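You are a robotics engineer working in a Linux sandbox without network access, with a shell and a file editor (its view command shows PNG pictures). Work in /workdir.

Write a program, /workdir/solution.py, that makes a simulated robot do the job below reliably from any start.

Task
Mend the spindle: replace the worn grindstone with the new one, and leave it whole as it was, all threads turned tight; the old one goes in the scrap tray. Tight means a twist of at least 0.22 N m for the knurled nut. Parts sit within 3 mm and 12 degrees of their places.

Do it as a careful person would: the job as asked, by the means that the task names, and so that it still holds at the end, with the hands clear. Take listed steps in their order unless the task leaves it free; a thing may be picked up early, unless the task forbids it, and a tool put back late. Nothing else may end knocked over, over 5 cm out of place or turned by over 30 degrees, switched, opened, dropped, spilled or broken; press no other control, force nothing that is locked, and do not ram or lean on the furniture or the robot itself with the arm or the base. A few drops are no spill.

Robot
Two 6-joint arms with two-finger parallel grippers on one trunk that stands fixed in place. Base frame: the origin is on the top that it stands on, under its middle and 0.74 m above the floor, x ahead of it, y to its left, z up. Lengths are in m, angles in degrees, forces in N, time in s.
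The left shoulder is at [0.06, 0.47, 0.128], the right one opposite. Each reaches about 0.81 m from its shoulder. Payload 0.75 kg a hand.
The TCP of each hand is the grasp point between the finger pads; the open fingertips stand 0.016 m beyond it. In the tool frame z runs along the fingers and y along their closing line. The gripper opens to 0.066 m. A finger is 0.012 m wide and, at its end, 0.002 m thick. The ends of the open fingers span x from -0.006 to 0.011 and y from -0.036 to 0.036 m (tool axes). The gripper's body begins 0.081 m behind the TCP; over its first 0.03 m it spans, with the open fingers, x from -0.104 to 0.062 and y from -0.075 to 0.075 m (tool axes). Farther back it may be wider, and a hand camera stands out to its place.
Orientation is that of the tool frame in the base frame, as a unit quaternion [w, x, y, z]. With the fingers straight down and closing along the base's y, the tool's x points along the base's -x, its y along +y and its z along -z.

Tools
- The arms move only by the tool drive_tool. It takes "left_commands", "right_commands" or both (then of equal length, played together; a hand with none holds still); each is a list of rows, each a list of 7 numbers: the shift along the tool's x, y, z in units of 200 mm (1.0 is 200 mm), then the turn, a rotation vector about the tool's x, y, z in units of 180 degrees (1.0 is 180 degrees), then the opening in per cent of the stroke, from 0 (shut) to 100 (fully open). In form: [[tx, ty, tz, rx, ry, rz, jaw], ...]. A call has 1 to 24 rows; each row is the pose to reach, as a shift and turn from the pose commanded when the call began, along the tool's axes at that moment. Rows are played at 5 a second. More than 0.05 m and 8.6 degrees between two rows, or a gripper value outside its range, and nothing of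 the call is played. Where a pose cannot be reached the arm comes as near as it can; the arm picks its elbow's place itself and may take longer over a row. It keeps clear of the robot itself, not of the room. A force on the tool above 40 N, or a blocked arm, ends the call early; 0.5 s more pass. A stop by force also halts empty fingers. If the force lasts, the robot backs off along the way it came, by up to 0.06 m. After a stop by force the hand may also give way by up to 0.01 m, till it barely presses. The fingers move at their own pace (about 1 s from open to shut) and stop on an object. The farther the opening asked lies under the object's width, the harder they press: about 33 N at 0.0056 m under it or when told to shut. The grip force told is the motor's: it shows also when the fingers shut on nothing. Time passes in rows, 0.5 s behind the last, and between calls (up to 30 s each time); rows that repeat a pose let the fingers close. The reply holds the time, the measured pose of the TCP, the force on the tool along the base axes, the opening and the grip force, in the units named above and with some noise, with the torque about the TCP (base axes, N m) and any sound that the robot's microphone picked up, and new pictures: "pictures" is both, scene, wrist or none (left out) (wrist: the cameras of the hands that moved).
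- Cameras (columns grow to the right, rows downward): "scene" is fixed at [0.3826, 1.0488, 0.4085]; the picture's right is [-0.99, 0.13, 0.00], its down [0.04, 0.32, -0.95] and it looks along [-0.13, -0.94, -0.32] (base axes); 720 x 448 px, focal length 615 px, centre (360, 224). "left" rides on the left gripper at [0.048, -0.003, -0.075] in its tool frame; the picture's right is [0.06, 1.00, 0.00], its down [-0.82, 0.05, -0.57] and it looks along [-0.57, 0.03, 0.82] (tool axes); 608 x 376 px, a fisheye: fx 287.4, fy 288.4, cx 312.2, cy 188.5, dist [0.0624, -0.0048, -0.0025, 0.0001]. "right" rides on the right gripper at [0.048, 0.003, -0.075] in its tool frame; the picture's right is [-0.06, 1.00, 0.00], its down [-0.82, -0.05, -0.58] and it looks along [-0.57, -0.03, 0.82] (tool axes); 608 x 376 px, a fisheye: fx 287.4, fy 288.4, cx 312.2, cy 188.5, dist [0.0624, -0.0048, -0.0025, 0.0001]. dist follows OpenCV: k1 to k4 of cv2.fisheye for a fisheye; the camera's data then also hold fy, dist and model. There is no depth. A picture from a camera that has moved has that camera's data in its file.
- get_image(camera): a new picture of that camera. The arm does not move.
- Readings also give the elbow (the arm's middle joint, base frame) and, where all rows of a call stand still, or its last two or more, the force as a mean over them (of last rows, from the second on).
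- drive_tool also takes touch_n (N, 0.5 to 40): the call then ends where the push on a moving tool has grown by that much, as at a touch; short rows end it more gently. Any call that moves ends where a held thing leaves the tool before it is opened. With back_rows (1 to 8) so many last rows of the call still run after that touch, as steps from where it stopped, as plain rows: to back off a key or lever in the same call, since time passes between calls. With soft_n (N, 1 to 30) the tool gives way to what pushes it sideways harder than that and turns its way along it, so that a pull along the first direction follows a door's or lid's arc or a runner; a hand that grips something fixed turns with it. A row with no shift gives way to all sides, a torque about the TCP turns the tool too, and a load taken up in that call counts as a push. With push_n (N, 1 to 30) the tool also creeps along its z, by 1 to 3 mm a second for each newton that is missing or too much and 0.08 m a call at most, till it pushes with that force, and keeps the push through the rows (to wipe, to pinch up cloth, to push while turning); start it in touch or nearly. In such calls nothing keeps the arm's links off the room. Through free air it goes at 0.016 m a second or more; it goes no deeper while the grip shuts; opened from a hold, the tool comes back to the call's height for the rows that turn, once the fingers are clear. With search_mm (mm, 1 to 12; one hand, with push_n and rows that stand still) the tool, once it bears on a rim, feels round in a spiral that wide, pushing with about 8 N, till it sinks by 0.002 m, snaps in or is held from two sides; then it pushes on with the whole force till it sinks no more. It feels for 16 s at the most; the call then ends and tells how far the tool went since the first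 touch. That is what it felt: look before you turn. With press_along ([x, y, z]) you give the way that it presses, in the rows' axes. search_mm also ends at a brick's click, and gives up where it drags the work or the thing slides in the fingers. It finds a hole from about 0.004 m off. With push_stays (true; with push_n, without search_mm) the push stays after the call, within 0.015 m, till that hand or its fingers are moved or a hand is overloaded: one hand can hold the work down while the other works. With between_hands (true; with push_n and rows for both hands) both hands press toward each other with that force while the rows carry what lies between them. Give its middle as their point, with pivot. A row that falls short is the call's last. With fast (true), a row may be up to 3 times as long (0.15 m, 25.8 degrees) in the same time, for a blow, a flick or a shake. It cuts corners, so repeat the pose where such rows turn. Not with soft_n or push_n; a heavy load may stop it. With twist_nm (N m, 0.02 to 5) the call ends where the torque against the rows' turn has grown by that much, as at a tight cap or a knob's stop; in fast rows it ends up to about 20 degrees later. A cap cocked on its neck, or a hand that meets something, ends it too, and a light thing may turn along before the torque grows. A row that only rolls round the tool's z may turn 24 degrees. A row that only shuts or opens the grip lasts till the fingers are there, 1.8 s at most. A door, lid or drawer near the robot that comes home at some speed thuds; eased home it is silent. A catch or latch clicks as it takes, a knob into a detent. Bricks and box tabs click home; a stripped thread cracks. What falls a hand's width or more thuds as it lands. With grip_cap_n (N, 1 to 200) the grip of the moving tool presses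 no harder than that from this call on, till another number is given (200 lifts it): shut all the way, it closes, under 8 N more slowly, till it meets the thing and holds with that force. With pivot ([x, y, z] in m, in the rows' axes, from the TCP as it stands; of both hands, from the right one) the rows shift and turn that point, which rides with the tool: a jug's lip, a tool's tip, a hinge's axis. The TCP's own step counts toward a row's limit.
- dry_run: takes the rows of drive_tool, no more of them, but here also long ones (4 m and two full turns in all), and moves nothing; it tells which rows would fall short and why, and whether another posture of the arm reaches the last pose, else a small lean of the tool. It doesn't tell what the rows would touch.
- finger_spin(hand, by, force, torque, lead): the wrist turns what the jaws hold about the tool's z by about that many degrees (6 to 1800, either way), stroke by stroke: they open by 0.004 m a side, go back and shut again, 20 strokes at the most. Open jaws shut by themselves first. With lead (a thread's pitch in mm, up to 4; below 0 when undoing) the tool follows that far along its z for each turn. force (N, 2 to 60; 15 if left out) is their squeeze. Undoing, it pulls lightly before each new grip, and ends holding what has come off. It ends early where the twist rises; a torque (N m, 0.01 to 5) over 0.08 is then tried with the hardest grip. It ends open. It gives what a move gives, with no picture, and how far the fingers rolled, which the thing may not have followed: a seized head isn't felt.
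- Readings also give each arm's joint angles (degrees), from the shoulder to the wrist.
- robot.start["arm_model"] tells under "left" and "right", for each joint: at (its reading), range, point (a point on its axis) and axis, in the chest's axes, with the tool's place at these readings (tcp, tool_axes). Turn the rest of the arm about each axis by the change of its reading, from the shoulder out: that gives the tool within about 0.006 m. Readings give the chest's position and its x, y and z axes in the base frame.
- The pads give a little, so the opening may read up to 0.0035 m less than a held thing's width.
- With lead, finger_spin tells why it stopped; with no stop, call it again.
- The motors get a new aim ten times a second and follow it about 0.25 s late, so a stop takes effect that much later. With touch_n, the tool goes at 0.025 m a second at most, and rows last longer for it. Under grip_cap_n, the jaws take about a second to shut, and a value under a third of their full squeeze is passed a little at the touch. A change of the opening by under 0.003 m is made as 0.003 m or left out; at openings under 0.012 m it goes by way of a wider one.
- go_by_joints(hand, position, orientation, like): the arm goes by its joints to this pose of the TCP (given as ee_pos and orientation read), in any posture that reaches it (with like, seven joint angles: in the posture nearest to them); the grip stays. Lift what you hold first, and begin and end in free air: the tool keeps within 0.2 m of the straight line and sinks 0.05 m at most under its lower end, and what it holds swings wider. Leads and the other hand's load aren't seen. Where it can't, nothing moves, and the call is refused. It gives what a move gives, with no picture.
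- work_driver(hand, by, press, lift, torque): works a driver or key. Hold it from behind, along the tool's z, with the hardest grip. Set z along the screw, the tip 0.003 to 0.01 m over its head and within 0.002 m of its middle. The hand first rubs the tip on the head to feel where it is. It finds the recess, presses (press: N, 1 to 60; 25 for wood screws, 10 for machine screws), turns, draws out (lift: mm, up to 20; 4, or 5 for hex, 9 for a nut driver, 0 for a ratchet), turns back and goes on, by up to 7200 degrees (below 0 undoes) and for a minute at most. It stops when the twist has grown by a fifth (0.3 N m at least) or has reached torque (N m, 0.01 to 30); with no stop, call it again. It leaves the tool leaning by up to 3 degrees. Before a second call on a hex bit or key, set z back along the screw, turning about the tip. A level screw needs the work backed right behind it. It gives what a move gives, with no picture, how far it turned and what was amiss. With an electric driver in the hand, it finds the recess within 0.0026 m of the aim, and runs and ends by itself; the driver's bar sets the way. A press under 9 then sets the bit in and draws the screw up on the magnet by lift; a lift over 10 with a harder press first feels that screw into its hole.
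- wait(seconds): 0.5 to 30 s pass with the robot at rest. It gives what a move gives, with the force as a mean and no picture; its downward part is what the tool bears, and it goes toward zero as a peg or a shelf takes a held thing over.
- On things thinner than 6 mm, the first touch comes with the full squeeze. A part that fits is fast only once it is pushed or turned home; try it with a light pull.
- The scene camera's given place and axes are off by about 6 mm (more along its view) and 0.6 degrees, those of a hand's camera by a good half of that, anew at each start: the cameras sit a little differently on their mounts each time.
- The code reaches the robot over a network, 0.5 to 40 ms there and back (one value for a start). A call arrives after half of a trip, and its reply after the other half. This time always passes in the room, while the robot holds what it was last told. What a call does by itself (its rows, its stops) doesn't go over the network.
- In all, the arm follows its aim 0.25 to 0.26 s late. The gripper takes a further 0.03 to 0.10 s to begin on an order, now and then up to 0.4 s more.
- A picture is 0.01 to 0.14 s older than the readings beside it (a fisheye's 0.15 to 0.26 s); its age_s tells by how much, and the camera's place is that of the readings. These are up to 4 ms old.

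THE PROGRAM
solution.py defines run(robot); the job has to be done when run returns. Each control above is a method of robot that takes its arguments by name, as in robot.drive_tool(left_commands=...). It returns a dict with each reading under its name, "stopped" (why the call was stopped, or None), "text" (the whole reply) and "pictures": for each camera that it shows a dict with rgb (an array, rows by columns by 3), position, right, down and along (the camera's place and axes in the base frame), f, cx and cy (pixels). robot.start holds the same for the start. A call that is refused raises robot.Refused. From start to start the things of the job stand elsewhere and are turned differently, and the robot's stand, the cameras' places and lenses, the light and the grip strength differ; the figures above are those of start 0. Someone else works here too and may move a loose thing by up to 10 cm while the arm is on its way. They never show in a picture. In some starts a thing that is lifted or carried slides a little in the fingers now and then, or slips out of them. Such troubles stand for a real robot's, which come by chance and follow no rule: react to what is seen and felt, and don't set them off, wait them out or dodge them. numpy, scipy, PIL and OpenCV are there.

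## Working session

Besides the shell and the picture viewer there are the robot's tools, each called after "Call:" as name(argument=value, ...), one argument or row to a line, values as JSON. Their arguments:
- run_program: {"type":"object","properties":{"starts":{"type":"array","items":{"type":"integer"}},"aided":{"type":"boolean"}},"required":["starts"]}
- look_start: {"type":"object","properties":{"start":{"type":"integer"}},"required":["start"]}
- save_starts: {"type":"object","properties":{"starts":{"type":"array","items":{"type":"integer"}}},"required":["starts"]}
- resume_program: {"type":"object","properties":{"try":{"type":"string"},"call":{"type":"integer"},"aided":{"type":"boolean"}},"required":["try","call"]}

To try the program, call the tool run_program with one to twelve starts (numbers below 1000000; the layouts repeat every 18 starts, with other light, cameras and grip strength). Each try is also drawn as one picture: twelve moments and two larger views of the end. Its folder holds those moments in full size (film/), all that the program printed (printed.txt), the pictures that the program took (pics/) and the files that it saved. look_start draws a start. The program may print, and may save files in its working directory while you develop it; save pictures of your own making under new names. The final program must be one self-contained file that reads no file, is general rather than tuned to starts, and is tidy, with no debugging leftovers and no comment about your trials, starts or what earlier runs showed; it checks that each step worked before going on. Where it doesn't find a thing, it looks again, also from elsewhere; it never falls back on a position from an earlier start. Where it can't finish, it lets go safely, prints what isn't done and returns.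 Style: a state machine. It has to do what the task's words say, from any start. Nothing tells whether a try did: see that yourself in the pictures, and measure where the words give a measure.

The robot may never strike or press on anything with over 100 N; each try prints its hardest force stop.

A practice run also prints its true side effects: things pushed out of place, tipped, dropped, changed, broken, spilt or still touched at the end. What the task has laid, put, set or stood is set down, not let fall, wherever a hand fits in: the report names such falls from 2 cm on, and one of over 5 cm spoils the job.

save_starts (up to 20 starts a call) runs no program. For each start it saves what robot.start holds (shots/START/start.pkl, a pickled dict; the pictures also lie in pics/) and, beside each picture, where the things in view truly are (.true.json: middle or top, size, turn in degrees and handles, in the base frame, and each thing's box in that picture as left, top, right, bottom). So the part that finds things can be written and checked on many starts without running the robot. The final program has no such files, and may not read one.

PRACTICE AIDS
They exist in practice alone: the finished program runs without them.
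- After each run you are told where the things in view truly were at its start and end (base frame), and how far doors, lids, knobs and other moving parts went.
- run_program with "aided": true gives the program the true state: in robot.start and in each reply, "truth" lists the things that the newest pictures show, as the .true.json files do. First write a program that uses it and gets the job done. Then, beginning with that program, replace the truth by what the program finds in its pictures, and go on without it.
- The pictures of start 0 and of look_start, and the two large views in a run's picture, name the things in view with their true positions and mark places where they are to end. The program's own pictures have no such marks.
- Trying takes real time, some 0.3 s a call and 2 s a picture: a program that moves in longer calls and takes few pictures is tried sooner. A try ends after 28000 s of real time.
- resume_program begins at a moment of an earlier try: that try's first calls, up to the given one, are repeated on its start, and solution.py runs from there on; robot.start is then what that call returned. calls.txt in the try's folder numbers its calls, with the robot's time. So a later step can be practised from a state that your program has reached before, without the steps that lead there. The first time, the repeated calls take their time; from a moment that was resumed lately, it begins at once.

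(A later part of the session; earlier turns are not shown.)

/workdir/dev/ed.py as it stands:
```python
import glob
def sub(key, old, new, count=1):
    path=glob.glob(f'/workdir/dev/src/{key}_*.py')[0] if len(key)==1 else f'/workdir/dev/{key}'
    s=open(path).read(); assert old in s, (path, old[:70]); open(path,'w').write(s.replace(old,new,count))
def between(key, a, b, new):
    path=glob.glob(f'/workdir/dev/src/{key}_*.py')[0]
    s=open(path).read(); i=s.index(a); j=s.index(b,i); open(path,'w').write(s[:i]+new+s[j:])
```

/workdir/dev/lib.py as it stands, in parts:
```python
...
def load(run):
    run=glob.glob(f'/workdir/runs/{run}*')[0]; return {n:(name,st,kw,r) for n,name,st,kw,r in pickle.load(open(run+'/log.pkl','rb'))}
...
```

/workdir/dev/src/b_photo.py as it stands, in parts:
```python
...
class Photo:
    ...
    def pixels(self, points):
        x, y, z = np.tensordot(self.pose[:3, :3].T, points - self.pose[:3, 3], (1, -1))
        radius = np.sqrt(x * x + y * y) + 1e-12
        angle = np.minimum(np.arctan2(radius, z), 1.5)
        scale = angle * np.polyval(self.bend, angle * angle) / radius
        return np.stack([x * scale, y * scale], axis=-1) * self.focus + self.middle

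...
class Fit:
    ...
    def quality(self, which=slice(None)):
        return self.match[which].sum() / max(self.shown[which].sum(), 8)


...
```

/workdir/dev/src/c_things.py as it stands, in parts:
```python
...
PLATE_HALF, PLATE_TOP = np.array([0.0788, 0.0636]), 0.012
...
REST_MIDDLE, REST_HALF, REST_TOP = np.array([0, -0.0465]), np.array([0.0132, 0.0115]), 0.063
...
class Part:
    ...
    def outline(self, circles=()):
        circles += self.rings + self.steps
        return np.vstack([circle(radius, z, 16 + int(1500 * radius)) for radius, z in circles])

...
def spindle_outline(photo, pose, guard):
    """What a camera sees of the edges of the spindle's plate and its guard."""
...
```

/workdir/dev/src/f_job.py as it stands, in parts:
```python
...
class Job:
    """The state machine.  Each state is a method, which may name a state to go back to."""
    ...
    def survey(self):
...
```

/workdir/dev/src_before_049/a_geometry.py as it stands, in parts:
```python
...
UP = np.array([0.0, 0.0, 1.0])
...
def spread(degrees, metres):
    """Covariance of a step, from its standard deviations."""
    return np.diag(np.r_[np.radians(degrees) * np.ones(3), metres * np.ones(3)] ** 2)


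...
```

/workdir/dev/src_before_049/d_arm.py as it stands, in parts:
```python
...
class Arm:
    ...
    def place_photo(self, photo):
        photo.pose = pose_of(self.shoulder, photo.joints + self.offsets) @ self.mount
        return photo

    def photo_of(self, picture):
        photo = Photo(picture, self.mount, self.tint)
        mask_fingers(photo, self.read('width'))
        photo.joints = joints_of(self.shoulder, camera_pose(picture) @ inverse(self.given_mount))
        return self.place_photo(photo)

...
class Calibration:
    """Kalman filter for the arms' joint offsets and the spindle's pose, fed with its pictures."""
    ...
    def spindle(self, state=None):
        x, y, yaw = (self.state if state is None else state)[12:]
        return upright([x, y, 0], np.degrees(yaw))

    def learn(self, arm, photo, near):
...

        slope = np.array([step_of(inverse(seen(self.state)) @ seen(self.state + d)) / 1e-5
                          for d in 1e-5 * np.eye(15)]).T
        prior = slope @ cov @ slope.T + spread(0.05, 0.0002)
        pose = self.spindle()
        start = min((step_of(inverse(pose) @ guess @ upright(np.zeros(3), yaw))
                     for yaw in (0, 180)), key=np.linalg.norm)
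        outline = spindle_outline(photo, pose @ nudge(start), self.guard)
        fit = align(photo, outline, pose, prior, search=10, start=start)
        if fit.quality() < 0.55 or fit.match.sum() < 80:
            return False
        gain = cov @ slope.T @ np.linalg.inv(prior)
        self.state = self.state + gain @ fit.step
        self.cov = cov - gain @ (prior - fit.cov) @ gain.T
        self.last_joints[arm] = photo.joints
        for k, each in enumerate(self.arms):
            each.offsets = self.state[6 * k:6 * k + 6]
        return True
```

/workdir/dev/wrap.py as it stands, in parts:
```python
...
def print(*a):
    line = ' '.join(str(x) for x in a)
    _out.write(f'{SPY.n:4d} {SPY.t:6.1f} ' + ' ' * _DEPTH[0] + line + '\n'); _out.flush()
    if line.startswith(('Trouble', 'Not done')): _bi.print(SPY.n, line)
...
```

```bash
cd /workdir/dev && cat > t_cal2.py <<'E'
"""calibration replay over all logged tries"""
from lib import *
from PIL import Image
import sys,copy
def picture(path):
    d=json.load(open(path[:-4]+'.json')); d['rgb']=np.array(Image.open(path).convert('RGB')); return d
def cases():
    for run in sorted(glob.glob('/workdir/runs/0[345]*_start*')):
        if int(os.path.basename(run)[:3])<32: continue
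        n=run.split('start')[1]; sp=run+'/start.pkl'
        if not os.path.exists(sp): sp=f'/workdir/shots/{n}/start.pkl'
        pics=[p for p in sorted(glob.glob(run+'/pics/*.png')) if not os.path.basename(p).startswith('000')]
        if not os.path.exists(sp) or len(pics)<14 or not pics[0].endswith('002_left.png'): continue
        yield run,sp,pics
def prepare(run,sp,pics):
    cache='/workdir/dev/cache/'+os.path.basename(run)+'.pkl'
    st=pickle.load(open(sp,'rb')); seq=list(pics)
    class Rob:
        Refused=Refused; start=st
        def get_image(s,camera): return {'pictures':{camera:picture(seq.pop(0))}}
    j=Job(Rob()); j.go=lambda a,p: None
    if os.path.exists(cache):
        j.arms[0].mount,j.arms[1].mount,j.guard.foot=pickle.load(open(cache,'rb'))
        j.views=[(j.arms[k//5],j.arms[k//5].photo_of(picture(seq.pop(0)))) for k in range(10)]
    else:
        j.survey(); pickle.dump((j.arms[0].mount,j.arms[1].mount,j.guard.foot),open(cache,'wb'))
    side=lambda p:p.split('_')[-1][:-4]
    looks=seq[:3] if side(seq[0])!=side(seq[1]) else seq[:2]
    j.looks=[(j.arms[side(p)=='right'],j.arms[side(p)=='right'].photo_of(picture(p))) for p in looks]
    j.worker=j.looks[-1][0]
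    return j
def calibrate(j,cls):
    for a in j.arms: a.offsets=np.zeros(6)
    c,looks,foot=cls(j.arms,j.guard),[],j.guard.foot
    for arm,photo in j.looks:
        if c.learn(arm,photo,foot):
            foot=c.spindle()[:3,3]+PLATE_TOP*UP
            looks=looks or [v for v in j.views if c.learn(*v,foot)]
            looks.append((arm,photo))
        elif arm is j.worker: return c,None
    return c,looks
def judge(j,c,arm,photo):
    arm.place_photo(photo); pose=c.spindle()
    o=spindle_outline(photo,pose,j.guard); f=align(photo,o,pose,spread(0.05,0.0003))
    top=o[:,2]>0.05
    return f.quality(~top),f.quality(top)
if __name__=='__main__':
    os.makedirs('/workdir/dev/cache',exist_ok=True)
    part,parts=int(sys.argv[1]),int(sys.argv[2])
    fits=[]; old=align
    def align(photo,outline,*a,**k):
        f=old(photo,outline,*a,**k); top=outline[:,2]>0.05; fits.append((f.quality(~top),f.quality(top),f.shown[~top].sum(),f.shown[top].sum())); return f
    Calibration.learn.__globals__['align']=align
    class Spy(Calibration):
        def learn(s,arm,photo,near):
            n=len(fits); r=super().learn(arm,photo,near)
            if len(fits)>n: s.log=getattr(s,'log','')+' %s%s%.2f/%.2f'%(arm.side[0],'+' if r else '-',*fits[-1][:2])
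            return r
    for run,sp,pics in list(cases())[part::parts]:
        j=prepare(run,sp,pics); c,looks=calibrate(j,Spy)
        print(os.path.basename(run),'xy %.1f %.1f'%tuple(1000*c.state[12:14]),'ok' if looks else 'FAIL',c.log,flush=True)
E
(python3 t_cal2.py 0 2 > /tmp/c0.txt 2>&1 &  python3 t_cal2.py 1 2 > /tmp/c1.txt 2>&1; wait); sort /tmp/c0.txt /tmp/c1.txt > /tmp/cal_old.txt; wc -l /tmp/cal_old.txt; head -30 /tmp/cal_old.txt
```

```text
Still running in the background as job /tmp/bash_jobs.1000/4df33b59999e (pid 17314).
```

```bash
cd /workdir/dev && wc -l /tmp/cal_old.txt; head -12 /tmp/cal_old.txt; python3 - <<'E'
import re,numpy as np
acc=[];rej=[]
for l in open('/tmp/cal_old.txt'):
    v=re.findall(r'([lr])([+-])([\d.]+)/([\d.]+)',l)
    a=[(float(p),float(g)) for s,k,p,g in v if k=='+']; acc+=a; rej+=[(float(p),float(g)) for s,k,p,g in v if k=='-']
    if 'FAIL' in l or any(min(x)<0.45 for x in a): print(l.strip())
acc=np.array(acc); print(len(acc),len(rej)); print(np.percentile(acc,[1,2,5,10,25,50],axis=0))
E
```

```text
111 /tmp/cal_old.txt
032_start23 xy 242.9 179.5 ok  r+0.92/0.80 l+0.69/0.91 l+0.86/0.92 l+1.00/0.92 l+0.99/0.92 l+0.98/0.95 r+0.88/0.84 l+1.00/0.93 l+0.98/0.87
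032_start40 xy 152.8 97.9 ok  r+0.85/0.76 l+0.90/0.88 l+0.93/0.70 l+0.95/0.88 r-0.31/0.67 l+0.91/0.85 l+0.91/0.86
032_start54 xy 252.1 178.4 ok  r+0.96/0.77 l+0.94/0.85 l+0.99/0.93 l+0.99/0.93 l+0.99/0.94 r+0.97/0.85 l+1.00/0.94 l+0.98/0.93
032_start61 xy 253.0 177.8 ok  r+0.97/0.80 l+0.97/0.88 l+1.00/0.91 l+0.99/0.93 l+0.99/0.89 r-0.91/0.73 r+0.92/0.88 l+1.00/0.92 l+1.00/0.92
032_start65 xy 173.9 108.5 ok  r+0.98/0.81 l+1.00/0.90 l+0.94/0.86 l+1.00/0.86 l+0.97/0.82 r+0.99/0.76 r+0.98/0.78 r+0.76/0.89 l+0.98/0.88 l+0.99/0.90
032_start68 xy 252.4 179.5 ok  r+0.94/0.79 l+0.91/0.87 l+0.92/0.87 l+0.94/0.93 l+0.98/0.92 r-0.83/0.45 r+0.91/0.86 l+0.99/0.95 l+0.91/0.84
033_start73 xy 179.8 177.2 ok  r+0.97/0.83 l+0.96/1.00 l+0.98/0.92 l+0.88/0.89 l+0.99/0.90 l+0.97/0.90
033_start76 xy 150.4 97.0 ok  r+0.92/0.76 l+0.90/0.83 l+0.95/0.84 r+0.96/0.83 r-0.78/0.76 l+0.92/0.80 l+0.94/0.86
033_start77 xy 241.7 177.1 ok  r+0.96/0.84 l+0.84/0.89 l+0.91/0.94 l+0.98/0.87 l+0.99/0.93 l+0.98/0.93 r+0.92/0.85 l+0.99/0.95 l+0.93/0.90
033_start80 xy 249.0 178.5 ok  r+0.95/0.81 l-0.94/0.81 l-0.90/0.20 l+0.93/0.90 l+0.93/0.87 l+0.98/0.90 r-0.87/0.56 r+0.97/0.84 l+1.00/0.93 l+0.94/0.89
033_start82 xy 248.0 179.9 ok  r+0.97/0.80 l-0.93/0.82 l+1.00/0.89 l+0.97/0.90 l+0.90/0.93 l+0.99/0.97 r+0.94/0.85 l+1.00/0.93 l+0.98/0.89
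033_start84 xy 249.5 180.3 ok  r+0.94/0.85 l-0.97/0.83 l+1.00/0.87 l+0.99/0.89 l+0.99/0.94 l+0.99/0.93 r+0.94/0.82 l+1.00/0.90 l+0.97/0.92
033_start88 xy 251.6 179.7 ok  r+0.90/0.81 l-1.00/0.90 l+0.38/0.87 l+0.93/0.50 l+0.97/0.72 l+0.98/0.97 r+0.92/0.82 l+1.00/0.91 l+0.99/0.93
041_start131 xy 241.6 177.6 ok  r+0.95/0.80 l+0.26/0.97 l+0.93/0.91 l+0.98/0.90 l+0.99/0.92 l+0.98/0.94 r-0.09/0.20 r+0.95/0.84 l+0.97/0.97 l+0.97/0.89
041_start132 xy 146.9 104.1 ok  r+0.90/0.86 l+0.42/0.91 l+0.73/0.51 l+0.79/0.80 r+0.93/0.77 r+0.92/0.84 r+0.94/0.90 r-0.72/0.86 l+0.89/0.80 l+0.92/0.83
041_start134 xy 249.6 180.5 ok  r+0.95/0.81 l+0.93/0.27 l+0.98/0.76 l+0.98/0.94 l+0.98/0.90 r-0.20/0.17 r+0.95/0.91 l+0.99/0.95 l+0.95/0.92
044_start178 xy 235.9 177.5 ok  r+0.90/0.81 l-1.00/0.97 l+0.40/0.78 l+0.95/0.22 l-0.71/0.23 l+0.30/0.86 r+0.94/0.86 l+0.31/0.72 l+0.21/0.83
048_start232 xy 250.7 176.7 ok  r+0.90/0.83 l-0.95/0.95 l+0.35/0.81 l+0.98/0.24 l+0.75/0.52 l+0.96/0.94 r+0.95/0.80 l+1.00/0.94 l+0.98/0.93
048_start233 xy 254.4 -102.4 ok  l+1.00/0.92 l+0.94/0.84 l+0.94/0.87 r-0.73/0.85 r+0.34/0.82 r+1.00/0.68 r+1.00/0.73 r+0.98/0.81 r+1.00/0.81 r+0.99/0.86
049_start240 xy 148.0 102.4 ok  r+0.97/0.88 l+0.47/0.93 l+0.74/0.44 l+0.63/0.81 r+0.91/0.75 r+0.98/0.88 r+1.00/0.94 r-0.78/0.81 l+0.86/0.82 l+0.94/0.85
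053_start1024 xy 236.2 172.6 ok  r+0.97/0.85 l-1.00/0.89 l+0.45/0.82 l+0.96/0.17 l-0.79/0.21 l+0.27/0.80 r+0.98/0.83 l+0.30/0.74 l+0.91/0.19
899 66
[[0.3996 0.5984]
 [0.7296 0.6896]
 [0.84   0.75  ]
 [0.9    0.79  ]
 [0.93   0.835 ]
 [0.97   0.9   ]]
```

```bash
cd /workdir/dev && cp -r src src_final_v1 && python3 - <<'E'
from ed import *
sub('b',"""    With `search`, each of the outline's `pieces` is first sought within so many pixels.\"\"\"""",
"""    With `search`, each of the outline's `pieces` (their number, or the indices at which it is
    cut) is first sought within so many pixels.\"\"\"""")
sub('d',"""        fit = align(photo, outline, pose, prior, search=10, start=start)
        if fit.quality() < 0.55 or fit.match.sum() < 80:
            return False
""","""        plate = outline[:, 2] < REST_TOP
        fit = align(photo, outline, pose, prior, 16, [plate.sum()], start)
        if min(fit.quality(plate), fit.quality(~plate)) < 0.6 or fit.match.sum() < 80:
            return False
""")
E
cat > t_cal3.py <<'E'
from t_cal2 import *
part,parts,scale=int(sys.argv[1]),int(sys.argv[2]),float(sys.argv[3])
step=int(sys.argv[4]) if len(sys.argv)>4 else 1
fits=[]; old=align
def align(photo,outline,*a,**k):
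    f=old(photo,outline,*a,**k); top=outline[:,2]>0.05; fits.append((f.quality(~top),f.quality(top))); return f
Calibration.learn.__globals__['align']=align
class Spy(Calibration):
    log=''
    def learn(s,arm,photo,near):
        n=len(fits); r=super().learn(arm,photo,near)
        if len(fits)>n: s.log+=' %s%s%.2f/%.2f'%(arm.side[0],'+' if r else '-',*fits[-1][:2])
        return r
for k,(run,sp,pics) in list(enumerate(cases()))[::step][part::parts]:
    j=prepare(run,sp,pics); rng=np.random.default_rng(k)
    extra={a:scale*np.radians([0.8,0.8,1,2,2,3.5])*rng.normal(size=6) for a in j.arms}
    for arm,photo in j.views+j.looks: photo.joints=photo.joints+extra[arm]
    c,looks=calibrate(j,Spy)
    print(os.path.basename(run),'xy %.1f %.1f'%tuple(1000*c.state[12:14]),'ok' if looks else 'FAIL',c.log,flush=True)
E
cat > t_calsum.py <<'E'
import re,numpy as np,sys
acc=[];rej=[];n=0
for l in sorted(sum((open(f).readlines() for f in sys.argv[1:]),[])):
    v=re.findall(r'([lr])([+-])([\d.]+)/([\d.]+)',l); n+=1
    a=[(float(p),float(g)) for s,k,p,g in v if k=='+']; acc+=a; rej+=[(float(p),float(g)) for s,k,p,g in v if k=='-']
    if 'ok' not in l or any(min(x)<0.68 for x in a) or any(min(map(float,x[2:]))<0.6 and x[0]==v[-1][0] for x in v): print(l.strip())
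acc=np.array(acc); print(n,len(acc),len(rej)); print(np.percentile(acc,[1,2,5,10,25,50],axis=0).T)
E
export OMP_NUM_THREADS=1 OPENBLAS_NUM_THREADS=1; time (timeout 560 python3 t_cal3.py 0 2 0 > /tmp/c0.txt 2>&1 &  timeout 560 python3 t_cal3.py 1 2 0 > /tmp/c1.txt 2>&1; wait); python3 t_calsum.py /tmp/c0.txt /tmp/c1.txt; sort /tmp/c0.txt /tmp/c1.txt > /tmp/cal_new.txt
```

```text
041_start130 xy 151.6 96.6 ok  r+0.92/0.90 l+0.88/0.85 l+0.92/0.66 l+1.00/0.84 r+0.98/0.83 l+0.93/0.84 l+0.91/0.81
044_start184 xy 149.8 97.8 ok  r+0.84/0.82 l+0.90/0.91 l+0.95/0.67 r+0.94/0.94 r-0.09/0.38 l+0.93/0.85 l+0.94/0.83
046_start195 xy 148.8 102.4 ok  r+0.83/0.85 l+1.00/0.96 l+0.90/0.88 l+0.93/0.67 l+0.92/0.90 r+0.95/1.00 r+0.73/0.90 l+0.93/0.80 l+0.90/0.78
047_start213 xy 146.5 101.4 ok  r+0.94/0.90 l+1.00/0.98 l+0.91/0.90 l+0.93/0.66 l-0.86/0.91 r+0.98/0.90 r+0.78/0.85 l+0.93/0.81 l+0.89/0.82
048_start226 xy 245.7 178.9 ok  r+0.96/0.77 l-0.98/0.89 l+1.00/0.89 l+0.98/0.92 l+0.99/0.93 l+0.97/0.95 r+0.70/0.60 r+0.93/0.82 l+0.97/0.94 l+0.95/0.92
050_start256 xy 151.0 95.7 ok  r+0.90/0.82 l+0.84/0.89 l+0.93/0.66 l+1.00/0.85 r-0.20/0.38 r+0.99/0.74 l+0.93/0.82 l+0.89/0.90
051_start1012 xy 150.1 98.4 ok  r+0.90/0.82 l+0.90/0.90 l+0.96/0.67 r+0.96/0.77 r-0.71/0.70 l+0.89/0.86 l+0.93/0.92
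111 902 64
[[0.78   0.8104 0.88   0.9    0.93   0.97  ]
 [0.69   0.7102 0.77   0.79   0.84   0.9   ]]
real	2m33.339s
user	4m51.752s
sys	0m7.339s
```

```bash
cd /workdir/dev && grep -E "start178|start1024" /tmp/cal_new.txt; export OMP_NUM_THREADS=1 OPENBLAS_NUM_THREADS=1; time (timeout 560 python3 t_cal3.py 0 2 1 > /tmp/c0.txt 2>&1 &  timeout 560 python3 t_cal3.py 1 2 1 > /tmp/c1.txt 2>&1; wait); python3 t_calsum.py /tmp/c0.txt /tmp/c1.txt
```

```text
044_start178 xy 252.2 181.8 ok  r+0.90/0.81 l-1.00/0.97 l+0.91/0.93 l+0.99/0.91 l+0.99/0.94 l+0.98/0.94 r+0.93/0.86 l+1.00/0.94 l+1.00/0.95
053_start1024 xy 251.2 180.1 ok  r+0.95/0.85 l-1.00/0.87 l+0.95/0.94 l+0.99/0.93 l+0.99/0.94 l+0.98/0.95 r+0.93/0.84 l+1.00/0.91 l+0.98/0.95
054_start1024 xy 251.6 179.8 ok  r+0.92/0.83 l+1.00/0.88 l+1.00/0.91 l+0.97/0.89 l+0.98/0.95 l+0.99/0.92 r+0.93/0.86 l+1.00/0.93 l+0.99/0.92
033_start76 xy 151.0 97.9 ok  r+0.92/0.78 l+0.97/0.84 l+0.95/0.66 r+0.96/0.85 r-0.78/0.76 l+0.92/0.82 l+0.92/0.88
036_start123 xy 148.1 101.2 ok  r-0.68/0.45 l+0.81/0.74 l+1.00/0.98 l+0.93/0.90 l+0.92/0.66 l+0.88/0.69 r+0.93/0.85 r+0.94/0.76 r+0.78/0.87 l+0.88/0.79
041_start130 xy 149.4 100.6 ok  r+0.93/0.89 l+0.86/0.85 l+0.93/0.67 l+1.00/0.83 r+0.99/0.85 l+0.91/0.83 l+0.92/0.81
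041_start135 xy 148.3 104.1 ok  r+0.84/0.80 l+0.63/0.93 l+0.97/0.90 l+0.95/0.80 r+0.98/0.87 r+0.73/0.84 l+0.91/0.83 l+0.92/0.91
044_start177 xy 146.2 100.7 ok  r+0.85/0.90 l+1.00/0.97 l+0.90/0.87 l+0.92/0.65 l+0.92/0.82 r+0.66/0.82 r+0.92/0.89 r+0.92/0.86 r+0.70/0.97 l+0.90/0.80 l+0.92/0.78
046_start186 xy 143.8 100.9 ok  r+0.94/0.94 l-0.23/0.39 l+0.87/0.82 l+0.94/0.68 l+0.91/0.81 r+0.90/0.77 r+0.95/0.77 r+0.95/0.91 r+0.79/0.88 l+0.90/0.83 l+0.99/0.78
046_start188 xy 248.4 180.2 ok  r+1.00/0.83 l-0.51/0.69 l+0.91/0.77 l+1.00/0.89 l+0.94/0.86 l+0.98/0.94 r+0.84/0.70 r+0.92/0.87 l+1.00/0.94 l+0.81/0.90
047_start207 xy 147.1 102.2 ok  r+0.84/0.88 l-0.52/0.60 l+0.97/0.85 l+0.94/0.91 l+0.94/0.87 r+0.76/0.94 l+0.90/0.78 l+0.92/0.81
048_start226 xy 245.2 178.7 ok  r+0.97/0.77 l-0.92/0.84 l+0.95/0.89 l+0.98/0.92 l+0.99/0.87 l+0.97/0.96 r+0.72/0.60 r+0.93/0.83 l+0.99/0.95 l+0.95/0.91
049_start238 xy 149.5 103.0 ok  r+0.99/0.87 l+0.93/0.85 l+0.94/0.61 l+1.00/0.76 r-0.90/0.80 l+0.90/0.78 l+0.92/0.90
049_start245 xy 174.9 108.3 ok  r+0.98/0.78 l+0.62/0.92 l+0.91/0.89 l+1.00/0.84 l+0.99/0.87 r+0.95/0.77 r+0.98/0.86 r+0.88/0.87 l+0.98/0.90 l+0.99/0.91
050_start256 xy 151.0 95.8 ok  r+0.91/0.82 l+0.87/0.88 l+0.94/0.66 l+1.00/0.85 r-0.20/0.39 r+0.99/0.73 l+0.90/0.81 l+0.89/0.90
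053_start1023 xy 145.9 103.3 ok  r+0.80/0.88 l+0.97/0.96 l+0.94/0.91 l+0.92/0.88 r+0.64/0.75 r+0.97/0.87 l+0.91/0.83 l+0.95/0.91
053_start1027 xy 179.3 177.3 ok  r+0.98/0.80 l+0.66/0.92 l+0.99/1.00 l+1.00/0.91 l+0.90/0.94 l+1.00/0.94 l+0.98/0.92
111 884 78
[[0.72   0.7866 0.86   0.9    0.93   0.97  ]
 [0.68   0.71   0.7615 0.79   0.85   0.9   ]]
real	2m19.173s
user	4m27.341s
sys	0m5.314s
```

```bash
cd /workdir/dev && python3 - <<'E'
import glob,re,collections,numpy as np
Q=collections.defaultdict(list)
for f in sorted(glob.glob('/workdir/runs/0[45]*/out.txt')):
    L=open(f).readlines()
    for a,b in zip(L,L[1:]):
        if ' track . ' in b and 'fit_part' in a:
            q=float(re.findall(r', ([\d.e-]+)\) *$',a)[0]); name=re.findall(r'track \. ([a-z ]+) =',b)[0]
            Q[name].append(q)
            if q<0.52: print(f.split('/')[3],q,b.strip()[:130])
for k,v in Q.items(): print(k,len(v),np.percentile(v,[0.5,1,5,25,50]).round(2))
E
```

```text
041_start126 0.515 193  257.5     track . worn stone = True (251.4,180.0,64.9) err(3.4,3.0,3.9) tilt 0 yaw -135.0
041_start126 0.472 200  262.6     track . worn stone = True (251.6,179.6,64.1) err(3.6,2.6,3.1) tilt 0 yaw -135.0
041_start126 0.0115 296  354.6   track . flange = False (251.4,179.4,86.0) err(77.4,-38.6,87.0) tilt 21 yaw -126.0
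041_start126 0.05518 545  648.3   track . guard = False (251.4,179.4,12.0) err(-475.6,-40.6,22.0) tilt 90 yaw 135.0
041_start127 0.0 330  394.8   track . nut = False (179.8,178.8,110.0) err(-42.2,-108.2,110.0) tilt 0 yaw -70.0
041_start128 0.4499 203  273.3     track . worn stone = True (243.2,178.6,64.1) err(-4.8,1.6,3.1) tilt 0 yaw -135.0
041_start128 0.007944 309  381.1   track . flange = False (243.4,178.5,86.0) err(-116.6,9.5,88.0) tilt 18 yaw -163.0
041_start128 0.0 431  526.8   track . nut = False (243.4,178.5,110.0) err(-39.6,-87.5,113.0) tilt 148 yaw 158.0
041_start130 0.4781 229  355.3     track . worn stone = True (151.1,97.5,64.1) err(1.1,-2.5,3.1) tilt 0 yaw 90.0
041_start130 0.484 372  496.2  track . flange = True (152.0,98.0,90.7) err(2.0,-2.0,4.7) tilt 0 yaw 110.0
041_start130 0.1514 525  749.8   track . guard = False (151.6,96.6,12.0) err(-85.4,18.6,31.0) tilt 100 yaw 77.0
041_start131 0.194 48   85.7   track . guard = False (241.6,177.6,12.0) err(-8.4,2.6,-10.0) tilt 68 yaw -127.0
041_start131 0.2285 80  154.5   track . guard = False (241.6,177.6,12.0) err(-8.4,2.6,-10.0) tilt 68 yaw -127.0
041_start131 0.466 292  445.0     track . worn stone = True (241.7,179.0,63.9) err(-5.3,2.0,2.9) tilt 0 yaw -135.0
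041_start131 0.0 330  486.0     track . new stone = False (123.4,72.9,2.1) err(-42.6,38.9,2.1) tilt 0 yaw 154.0
041_start131 0.0 458  622.2   track . nut = False (241.6,177.6,110.0) err(-140.4,-92.4,110.0) tilt 0 yaw -51.0
041_start132 0.4863 240  359.3     track . worn stone = True (146.5,103.3,65.3) err(-3.5,3.3,4.3) tilt 0 yaw 90.0
041_start132 0.0 323  451.1   track . new stone = False (146.9,104.1,61.0) err(-49.1,-126.9,61.0) tilt 0 yaw 175.0
041_start132 0.1461 398  528.7   track . flange = False (146.9,104.1,86.0) err(18.9,-59.9,74.0) tilt 0 yaw 92.0
041_start133 0.4251 202  265.7     track . worn stone = True (253.0,179.3,64.8) err(5.0,2.3,3.8) tilt 0 yaw -135.0
041_start133 0.0 299  369.6   track . new stone = False (252.8,179.2,61.0) err(-147.2,-169.8,69.0) tilt 136 yaw 178.0
041_start135 0.5001 252  377.2     track . worn stone = True (149.0,102.9,62.8) err(-1.0,2.9,1.8) tilt 0 yaw 90.0
041_start135 0.0 574  795.1   track . guard = False (147.9,102.6,12.0) err(-97.1,-82.4,22.0) tilt 90 yaw 14.0
041_start136 0.0 158  228.9   track . nut = False (248.4,179.4,110.0) err(-118.6,161.4,110.0) tilt 0 yaw -60.0
041_start136 0.0 218  377.6   track . nut = False (248.4,179.4,110.0) err(-118.6,161.4,110.0) tilt 0 yaw -60.0
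041_start136 0.0 276  525.0   track . nut = False (248.4,179.4,110.0) err(-118.6,161.4,110.0) tilt 0 yaw -60.0
041_start136 0.0 345  704.6   track . nut = False (248.4,179.4,110.0) err(-118.6,161.4,110.0) tilt 0 yaw -60.0
041_start136 0.0 416  889.9   track . nut = False (248.4,179.4,110.0) err(-118.6,161.4,110.0) tilt 0 yaw -60.0
041_start137 0.3304 199  262.7   track . flange = True (180.6,104.3,86.6) err(-23.4,-42.7,77.6) tilt 23 yaw -150.0
041_start137 0.279 201  264.6    track . flange = False (180.6,104.3,86.6) err(-23.4,-42.7,77.6) tilt 23 yaw -150.0
041_start137 0.4681 248  343.5     track . worn stone = True (174.8,108.5,65.6) err(-2.2,2.5,4.6) tilt 0 yaw -135.0
041_start137 0.463 266  360.2     track . worn stone = True (175.1,108.0,63.8) err(-1.9,2.0,2.8) tilt 0 yaw -142.0
041_start137 0.5173 272  364.9     track . worn stone = True (175.1,109.7,63.5) err(-1.9,3.7,2.5) tilt 0 yaw -142.0
043_start147 0.519 269  396.4     track . worn stone = True (151.8,1.4,64.4) err(1.8,1.4,3.4) tilt 0 yaw 90.0
043_start148 0.492 236  362.5     track . worn stone = True (149.9,98.0,64.4) err(-0.1,-2.0,3.4) tilt 0 yaw 90.0
043_start148 0.492 257  382.7     track . worn stone = True (149.4,98.2,64.8) err(-0.6,-1.8,3.8) tilt 0 yaw 82.0
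043_start153 0.476 266  383.6     track . worn stone = True (150.1,103.1,62.3) err(0.1,3.1,1.3) tilt 0 yaw 90.0
043_start155 0.4424 201  271.5     track . worn stone = True (176.3,109.3,65.1) err(-0.7,3.3,4.1) tilt 0 yaw -135.0
043_start156 0.4103 214  283.7     track . worn stone = True (249.5,181.5,63.8) err(1.5,4.5,2.8) tilt 0 yaw -135.0
043_start158 0.444 200  269.0     track . worn stone = True (251.2,181.1,64.2) err(4.2,4.1,3.2) tilt 0 yaw -135.0
043_start160 0.4761 205  268.2     track . worn stone = True (250.8,180.3,62.5) err(3.8,3.3,1.5) tilt 0 yaw -135.0
043_start160 0.493 314  382.4  track . new stone = True (250.9,180.1,68.5) err(2.9,3.1,7.5) tilt 0 yaw 66.0
043_start161 0.4345 231  313.7     track . worn stone = True (251.8,-103.1,63.5) err(4.8,2.9,2.5) tilt 0 yaw 135.0
043_start173 0.51 208  277.6     track . worn stone = True (174.9,108.8,65.2) err(-2.1,2.8,4.2) tilt 0 yaw -135.0
044_start174 0.0 404  500.0   track . nut = False (249.7,180.2,110.0) err(-73.3,140.2,115.0) tilt 82 yaw -49.0
044_start176 0.0 168  232.9   track . nut = False (250.7,181.4,110.0) err(-54.3,-8.6,98.0) tilt 0 yaw -150.0
044_start176 0.4042 222  320.1   track . flange = True (251.8,175.2,88.4) err(-51.2,51.2,92.4) tilt 24 yaw -177.0
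044_start176 0.2359 224  321.9    track . flange = False (251.8,175.2,88.4) err(-51.2,51.2,92.4) tilt 24 yaw -177.0
044_start176 0.4484 273  396.2     track . worn stone = True (251.8,182.3,64.9) err(3.8,5.3,3.9) tilt 0 yaw -135.0
044_start177 0.06521 320  470.9     track . worn stone = False (361.3,-9.8,2.4) err(-0.7,50.2,2.4) tilt 0 yaw 141.0
044_start177 0.0 656  917.6   track . guard = False (146.0,101.8,12.0) err(-23.0,-138.2,22.0) tilt 90 yaw -83.0
044_start178 0.4555 35   69.0    track . guard = True (241.1,184.0,13.1) err(-6.9,7.0,1.1) tilt 0 yaw -135.0
044_start178 0.4588 39   71.6    track . guard = True (241.8,183.7,14.1) err(-6.2,6.7,2.1) tilt 0 yaw -135.0
044_start178 0.3927 65  100.2    track . nut = True (239.1,182.2,103.1) err(-7.9,5.2,3.1) tilt 0 yaw -135.0
044_start178 0.08785 269  332.1     track . new stone = False (43.2,72.5,0.0) err(-25.8,-9.5,0.0) tilt 0 yaw 17.0
044_start178 0.0 520  606.7   track . nut = False (235.9,177.5,110.0) err(-43.1,118.5,110.0) tilt 180 yaw -105.0
044_start178 0.483 820 1129.9     track . guard = True (241.7,363.9,-6.0) err(-9.3,-0.1,-6.0) tilt 0 yaw -137.0
044_start178 0.4614 824 1132.7     track . guard = True (241.6,363.8,-5.7) err(-9.4,-0.2,-5.7) tilt 0 yaw -137.0
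044_start178 0.07881 838 1148.3   track . guard = False (235.9,177.5,12.0) err(-151.1,-23.5,28.0) tilt 92 yaw -35.0
044_start180 0.4964 201  266.0     track . worn stone = True (251.3,180.3,64.8) err(4.3,3.3,3.8) tilt 0 yaw -135.0
044_start180 0.4744 205  268.7     track . worn stone = True (251.3,180.2,63.2) err(4.3,3.2,2.2) tilt 0 yaw -135.0
044_start180 0.04067 512  607.9   track . guard = False (251.2,179.7,12.0) err(23.2,-160.3,30.0) tilt 80 yaw -164.0
044_start181 0.01992 301  363.3   track . flange = False (182.6,177.9,86.0) err(-93.4,-42.1,86.0) tilt 0 yaw -133.0
044_start181 0.01864 325  404.5   track . flange = False (182.6,177.9,86.0) err(-73.4,-7.1,81.0) tilt 104 yaw 95.0
044_start181 0.0 367  503.7   track . flange = False (182.6,177.9,86.0) err(-73.4,-7.1,81.0) tilt 104 yaw 95.0
044_start182 0.4606 198  274.2     track . worn stone = True (242.8,178.5,63.8) err(-5.2,1.5,2.8) tilt 0 yaw -135.0
044_start182 0.5128 229  302.0     track . worn stone = True (242.5,178.5,63.2) err(-5.5,1.5,2.2) tilt 0 yaw -137.0
044_start182 0.02685 335  409.2   track . flange = False (242.8,178.2,86.0) err(-61.2,15.2,74.0) tilt 180 yaw -96.0
044_start182 0.0487 618  757.5   track . guard = False (242.8,178.2,12.0) err(40.8,-139.8,31.0) tilt 84 yaw -158.0
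044_start183 0.5173 374  569.6     track . worn stone = True (150.8,1.5,64.3) err(0.8,1.5,3.3) tilt 0 yaw 90.0
044_start183 0.0 538  736.3   track . nut = False (149.8,0.9,110.0) err(-9.2,-73.1,98.0) tilt 0 yaw 154.0
044_start185 0.0 333  396.7   track . flange = False (241.3,178.8,86.0) err(-93.7,-46.2,86.0) tilt 20 yaw -138.0
044_start185 0.05921 604  724.9   track . guard = False (241.3,178.8,12.0) err(37.3,-135.2,30.0) tilt 80 yaw -142.0
046_start186 0.4791 232  340.4    track . flange = True (143.8,100.8,87.5) err(-6.2,0.8,1.5) tilt 0 yaw 90.0
046_start187 0.4311 214  266.9     track . worn stone = True (252.9,180.3,63.7) err(5.9,3.3,2.7) tilt 0 yaw -135.0
046_start188 0.4165 202  262.9     track . worn stone = True (248.7,182.0,64.2) err(0.7,5.0,3.2) tilt 0 yaw -135.0
046_start188 0.4894 209  268.0     track . worn stone = True (248.3,181.3,64.8) err(0.3,4.3,3.8) tilt 0 yaw -135.0
046_start189 0.39 233  340.9     track . worn stone = True (149.7,102.9,63.0) err(-0.3,2.9,2.0) tilt 0 yaw 90.0
046_start190 0.4653 208  263.3     track . worn stone = True (246.9,179.4,64.0) err(-0.1,2.4,3.0) tilt 0 yaw -135.0
046_start190 0.0 267  325.1   track . new stone = False (247.1,178.9,61.0) err(133.1,182.9,61.0) tilt 180 yaw -87.0
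046_start191 0.4132 201  262.1     track . worn stone = True (174.6,107.5,65.0) err(-2.4,1.5,4.0) tilt 0 yaw -135.0
046_start192 0.5082 201  259.0     track . worn stone = True (250.0,180.5,63.9) err(2.0,3.5,2.9) tilt 0 yaw -135.0
046_start192 0.01684 286  341.4     track . flange = False (239.8,-39.7,4.4) err(66.8,56.3,4.4) tilt 0 yaw 175.0
046_start193 0.394 225  295.4     track . worn stone = True (171.7,-35.3,63.2) err(-5.3,-0.3,2.2) tilt 0 yaw 135.0
046_start193 0.4802 229  298.5     track . worn stone = True (171.5,-35.7,61.2) err(-5.5,-0.7,0.2) tilt 0 yaw 135.0
046_start193 0.0 509  625.0     track . guard = False (198.7,-221.6,-1.5) err(46.7,-61.6,-1.5) tilt 0 yaw 135.0
046_start194 0.4309 220  266.6     track . worn stone = True (252.8,180.2,64.0) err(4.8,3.2,3.0) tilt 0 yaw -135.0
046_start195 0.4074 249  359.4     track . worn stone = True (150.3,103.5,64.3) err(0.3,3.5,3.3) tilt 0 yaw 90.0
046_start196 0.4959 200  257.3     track . worn stone = True (250.0,179.1,63.0) err(3.0,2.1,2.0) tilt 0 yaw -135.0
046_start196 0.488 204  260.2     track . worn stone = True (250.2,179.6,61.2) err(3.2,2.6,0.2) tilt 0 yaw -135.0
046_start197 0.0 456  577.5     track . nut = False (363.4,-202.3,0.3) err(-48.6,23.7,0.3) tilt 0 yaw -17.0
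047_start198 0.4432 199  258.2     track . worn stone = True (250.7,178.5,64.7) err(2.7,1.5,3.7) tilt 0 yaw -135.0
047_start198 0.3995 206  263.3     track . worn stone = True (250.3,179.4,62.8) err(2.3,2.4,1.8) tilt 0 yaw -135.0
047_start199 0.4801 205  270.3     track . worn stone = True (180.4,176.7,63.5) err(3.4,-0.3,2.5) tilt 0 yaw -135.0
047_start199 0.5 230  293.1     track . worn stone = True (180.3,178.6,63.3) err(3.3,1.6,2.3) tilt 0 yaw -128.0
047_start200 0.5147 197  267.1     track . worn stone = True (242.5,178.2,63.8) err(-4.5,1.2,2.8) tilt 0 yaw -135.0
047_start201 0.4567 258  375.9     track . worn stone = True (151.7,1.7,64.5) err(1.7,1.7,3.5) tilt 0 yaw 90.0
047_start202 0.4534 210  329.2    track . flange = True (152.4,98.1,86.1) err(2.4,-1.9,0.1) tilt 0 yaw 90.0
047_start203 0.4732 206  266.0     track . worn stone = True (241.6,179.4,62.5) err(-5.4,2.4,1.5) tilt 0 yaw -135.0
047_start204 0.4321 271  382.7     track . worn stone = True (145.6,102.1,64.5) err(-4.4,2.1,3.5) tilt 0 yaw 90.0
047_start207 0.422 226  350.1     track . worn stone = True (150.0,101.7,63.7) err(-0.0,1.7,2.7) tilt 0 yaw 90.0
047_start209 0.4163 206  271.3     track . worn stone = True (174.9,109.5,65.4) err(-2.1,3.5,4.4) tilt 0 yaw -135.0
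047_start209 0.4661 210  274.0     track . worn stone = True (174.9,109.4,63.6) err(-2.1,3.4,2.6) tilt 0 yaw -135.0
047_start213 0.4462 224  347.2    track . flange = True (148.4,101.7,86.6) err(-1.6,1.7,0.6) tilt 0 yaw 90.0
047_start213 0.4227 248  372.4     track . worn stone = True (147.5,101.8,64.6) err(-2.5,1.8,3.6) tilt 0 yaw 90.0
047_start215 0.4279 202  279.4     track . worn stone = True (253.5,-102.0,62.8) err(5.5,4.0,1.8) tilt 0 yaw 135.0
048_start217 0.4624 235  295.7     track . worn stone = True (178.6,176.6,64.6) err(1.6,-0.4,3.6) tilt 0 yaw -135.0
048_start217 0.4552 239  298.4     track . worn stone = True (178.5,177.0,63.8) err(1.5,0.0,2.8) tilt 0 yaw -135.0
048_start219 0.2632 80  120.7   track . guard = False (149.4,1.0,12.0) err(-11.6,-0.0,-2.0) tilt 27 yaw 75.0
048_start221 0.465 228  291.9     track . worn stone = True (240.9,179.4,64.1) err(-6.1,2.4,3.1) tilt 0 yaw -135.0
048_start221 0.4601 232  294.9     track . worn stone = True (240.9,179.6,63.6) err(-6.1,2.6,2.6) tilt 0 yaw -135.0
048_start221 0.5182 356  432.1  track . new stone = True (241.1,178.9,66.4) err(-5.9,1.9,5.4) tilt 0 yaw -162.0
048_start223 0.4019 243  303.3     track . worn stone = True (252.8,178.8,63.4) err(4.8,1.8,2.4) tilt 0 yaw -135.0
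048_start224 0.4521 230  321.6     track . worn stone = True (249.3,182.8,67.0) err(2.3,5.8,6.0) tilt 0 yaw -135.0
048_start226 0.3988 223  300.8     track . worn stone = True (245.8,179.5,64.2) err(-2.2,2.5,3.2) tilt 0 yaw -135.0
048_start226 0.4992 227  303.8     track . worn stone = True (245.5,179.6,61.0) err(-2.5,2.6,-0.0) tilt 0 yaw -135.0
048_start228 0.436 251  317.1     track . worn stone = True (249.2,179.8,63.7) err(2.2,2.8,2.7) tilt 0 yaw -135.0
048_start229 0.3951 273  342.9     track . worn stone = True (173.7,-34.0,62.7) err(-3.3,1.0,1.7) tilt 0 yaw 135.0
048_start230 0.5146 230  286.4     track . worn stone = True (252.3,180.0,64.2) err(5.3,3.0,3.2) tilt 0 yaw -135.0
048_start232 0.459 226  279.6     track . worn stone = True (249.9,177.3,64.0) err(1.9,0.3,3.0) tilt 0 yaw -135.0
048_start233 0.4652 236  314.0     track . worn stone = True (253.5,-102.8,63.0) err(5.5,3.2,2.0) tilt 0 yaw 135.0
049_start234 0.4725 211  255.3     track . worn stone = True (251.8,179.1,63.4) err(3.8,2.1,2.4) tilt 0 yaw -135.0
049_start234 0.0 335  366.1     track . nut = False (380.6,239.2,1.1) err(3.6,-95.8,1.1) tilt 0 yaw -108.0
049_start235 0.4985 202  254.3     track . worn stone = True (180.8,178.2,63.8) err(3.8,1.2,2.8) tilt 0 yaw -135.0
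049_start235 0.0 333  374.9     track . nut = False (220.0,319.8,0.2) err(-37.0,66.8,0.2) tilt 0 yaw -65.0
049_start236 0.4378 203  264.9     track . worn stone = True (243.3,177.1,64.2) err(-3.7,0.1,3.2) tilt 0 yaw -135.0
049_start236 0.5185 281  339.5  track . new stone = True (243.3,177.1,65.4) err(-3.7,0.1,4.4) tilt 0 yaw -28.0
049_start237 0.4715 259  362.2     track . worn stone = True (152.6,1.3,64.1) err(2.6,1.3,3.1) tilt 0 yaw 90.0
049_start238 0.4293 386  577.6    track . flange = True (154.9,98.1,85.2) err(4.9,-1.9,-0.8) tilt 0 yaw 90.0
049_start239 0.5064 203  246.8     track . worn stone = True (243.1,181.7,65.0) err(-3.9,4.7,4.0) tilt 0 yaw -135.0
049_start240 0.1706 619  808.0   track . guard = False (148.0,102.4,12.0) err(-14.0,3.4,-5.0) tilt 24 yaw 91.0
049_start241 0.4026 191  246.6     track . worn stone = True (253.1,179.1,63.8) err(6.1,2.1,2.8) tilt 0 yaw -135.0
049_start242 0.4005 199  256.9     track . worn stone = True (248.0,179.9,64.7) err(1.0,2.9,3.7) tilt 0 yaw -135.0
049_start242 0.4661 203  260.0     track . worn stone = True (248.2,180.0,64.4) err(1.2,3.0,3.4) tilt 0 yaw -135.0
049_start242 0.4957 303  361.1  track . new stone = True (248.6,178.9,66.2) err(0.6,2.9,5.2) tilt 0 yaw -45.0
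049_start243 0.5185 210  310.7    track . flange = True (149.0,102.8,87.1) err(-1.0,2.8,1.1) tilt 0 yaw 90.0
049_start243 0.4925 236  335.7     track . worn stone = True (148.1,103.1,63.4) err(-1.9,3.1,2.4) tilt 0 yaw 90.0
049_start244 0.3844 203  258.8     track . worn stone = True (249.1,179.2,63.6) err(1.1,2.2,2.6) tilt 0 yaw -135.0
049_start245 0.4093 215  267.7     track . worn stone = True (174.7,110.0,64.8) err(-2.3,4.0,3.8) tilt 0 yaw -135.0
049_start245 0.449 219  270.7     track . worn stone = True (174.9,110.3,63.1) err(-2.1,4.3,2.1) tilt 0 yaw -135.0
050_start246 0.493 204  269.2     track . worn stone = True (249.6,180.3,63.6) err(1.6,3.3,2.6) tilt 0 yaw -135.0
050_start247 0.3895 256  315.6     track . worn stone = True (172.0,-34.7,62.8) err(-5.0,0.3,1.8) tilt 0 yaw 135.0
050_start248 0.4389 215  266.8     track . worn stone = True (253.3,180.6,64.7) err(6.3,3.6,3.7) tilt 0 yaw -135.0
050_start248 0.374 219  269.9     track . worn stone = True (253.6,181.1,63.1) err(6.6,4.1,2.1) tilt 0 yaw -135.0
050_start249 0.4207 217  330.9    track . flange = True (150.6,103.8,86.4) err(0.6,3.8,0.4) tilt 0 yaw 90.0
050_start249 0.4966 241  354.9     track . worn stone = True (150.0,104.0,63.9) err(-0.0,4.0,2.9) tilt 0 yaw 90.0
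050_start249 0.4543 394  521.8  track . flange = True (150.4,104.4,89.3) err(0.4,4.4,3.3) tilt 0 yaw 94.0
050_start250 0.4032 263  373.4     track . worn stone = True (256.9,181.2,63.5) err(8.9,4.2,2.5) tilt 0 yaw -135.0
050_start250 0.4697 267  376.4     track . worn stone = True (257.0,180.2,61.3) err(9.0,3.2,0.3) tilt 0 yaw -135.0
050_start251 0.5182 225  296.6     track . worn stone = True (252.9,-104.1,63.5) err(5.9,1.9,2.5) tilt 0 yaw 135.0
050_start252 0.4419 207  257.7     track . worn stone = True (251.4,177.4,64.1) err(4.4,0.4,3.1) tilt 0 yaw -135.0
050_start252 0.4292 211  260.8     track . worn stone = True (251.5,177.7,63.3) err(4.5,0.7,2.3) tilt 0 yaw -135.0
050_start253 0.4688 207  277.4     track . worn stone = True (180.2,177.8,64.3) err(3.2,0.8,3.3) tilt 0 yaw -135.0
050_start253 0.014 294  359.1     track . flange = False (259.8,419.3,1.8) err(-21.2,-75.7,1.8) tilt 0 yaw -124.0
050_start254 0.5053 196  256.3     track . worn stone = True (243.4,179.8,63.3) err(-4.6,2.8,2.3) tilt 0 yaw -135.0
050_start256 0.4621 252  361.7     track . worn stone = True (151.0,96.3,62.5) err(1.0,-3.7,1.5) tilt 0 yaw 90.0
050_start257 0.4644 212  257.6     track . worn stone = True (242.5,178.7,64.6) err(-5.5,1.7,3.6) tilt 0 yaw -135.0
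050_start257 0.4985 216  260.4     track . worn stone = True (243.1,178.9,63.7) err(-4.9,1.9,2.7) tilt 0 yaw -135.0
050_start257 0.5025 331  382.6  track . new stone = True (242.6,177.9,65.8) err(-5.4,0.9,4.8) tilt 0 yaw 162.0
guard 344 [0.   0.04 0.62 0.87 0.89]
nut 2271 [0.   0.72 0.8  0.86 0.9 ]
flange 300 [0.   0.01 0.43 0.73 0.8 ]
worn stone 200 [0.37 0.38 0.4  0.47 0.53]
new stone 97 [0.   0.   0.41 0.57 0.64]
```

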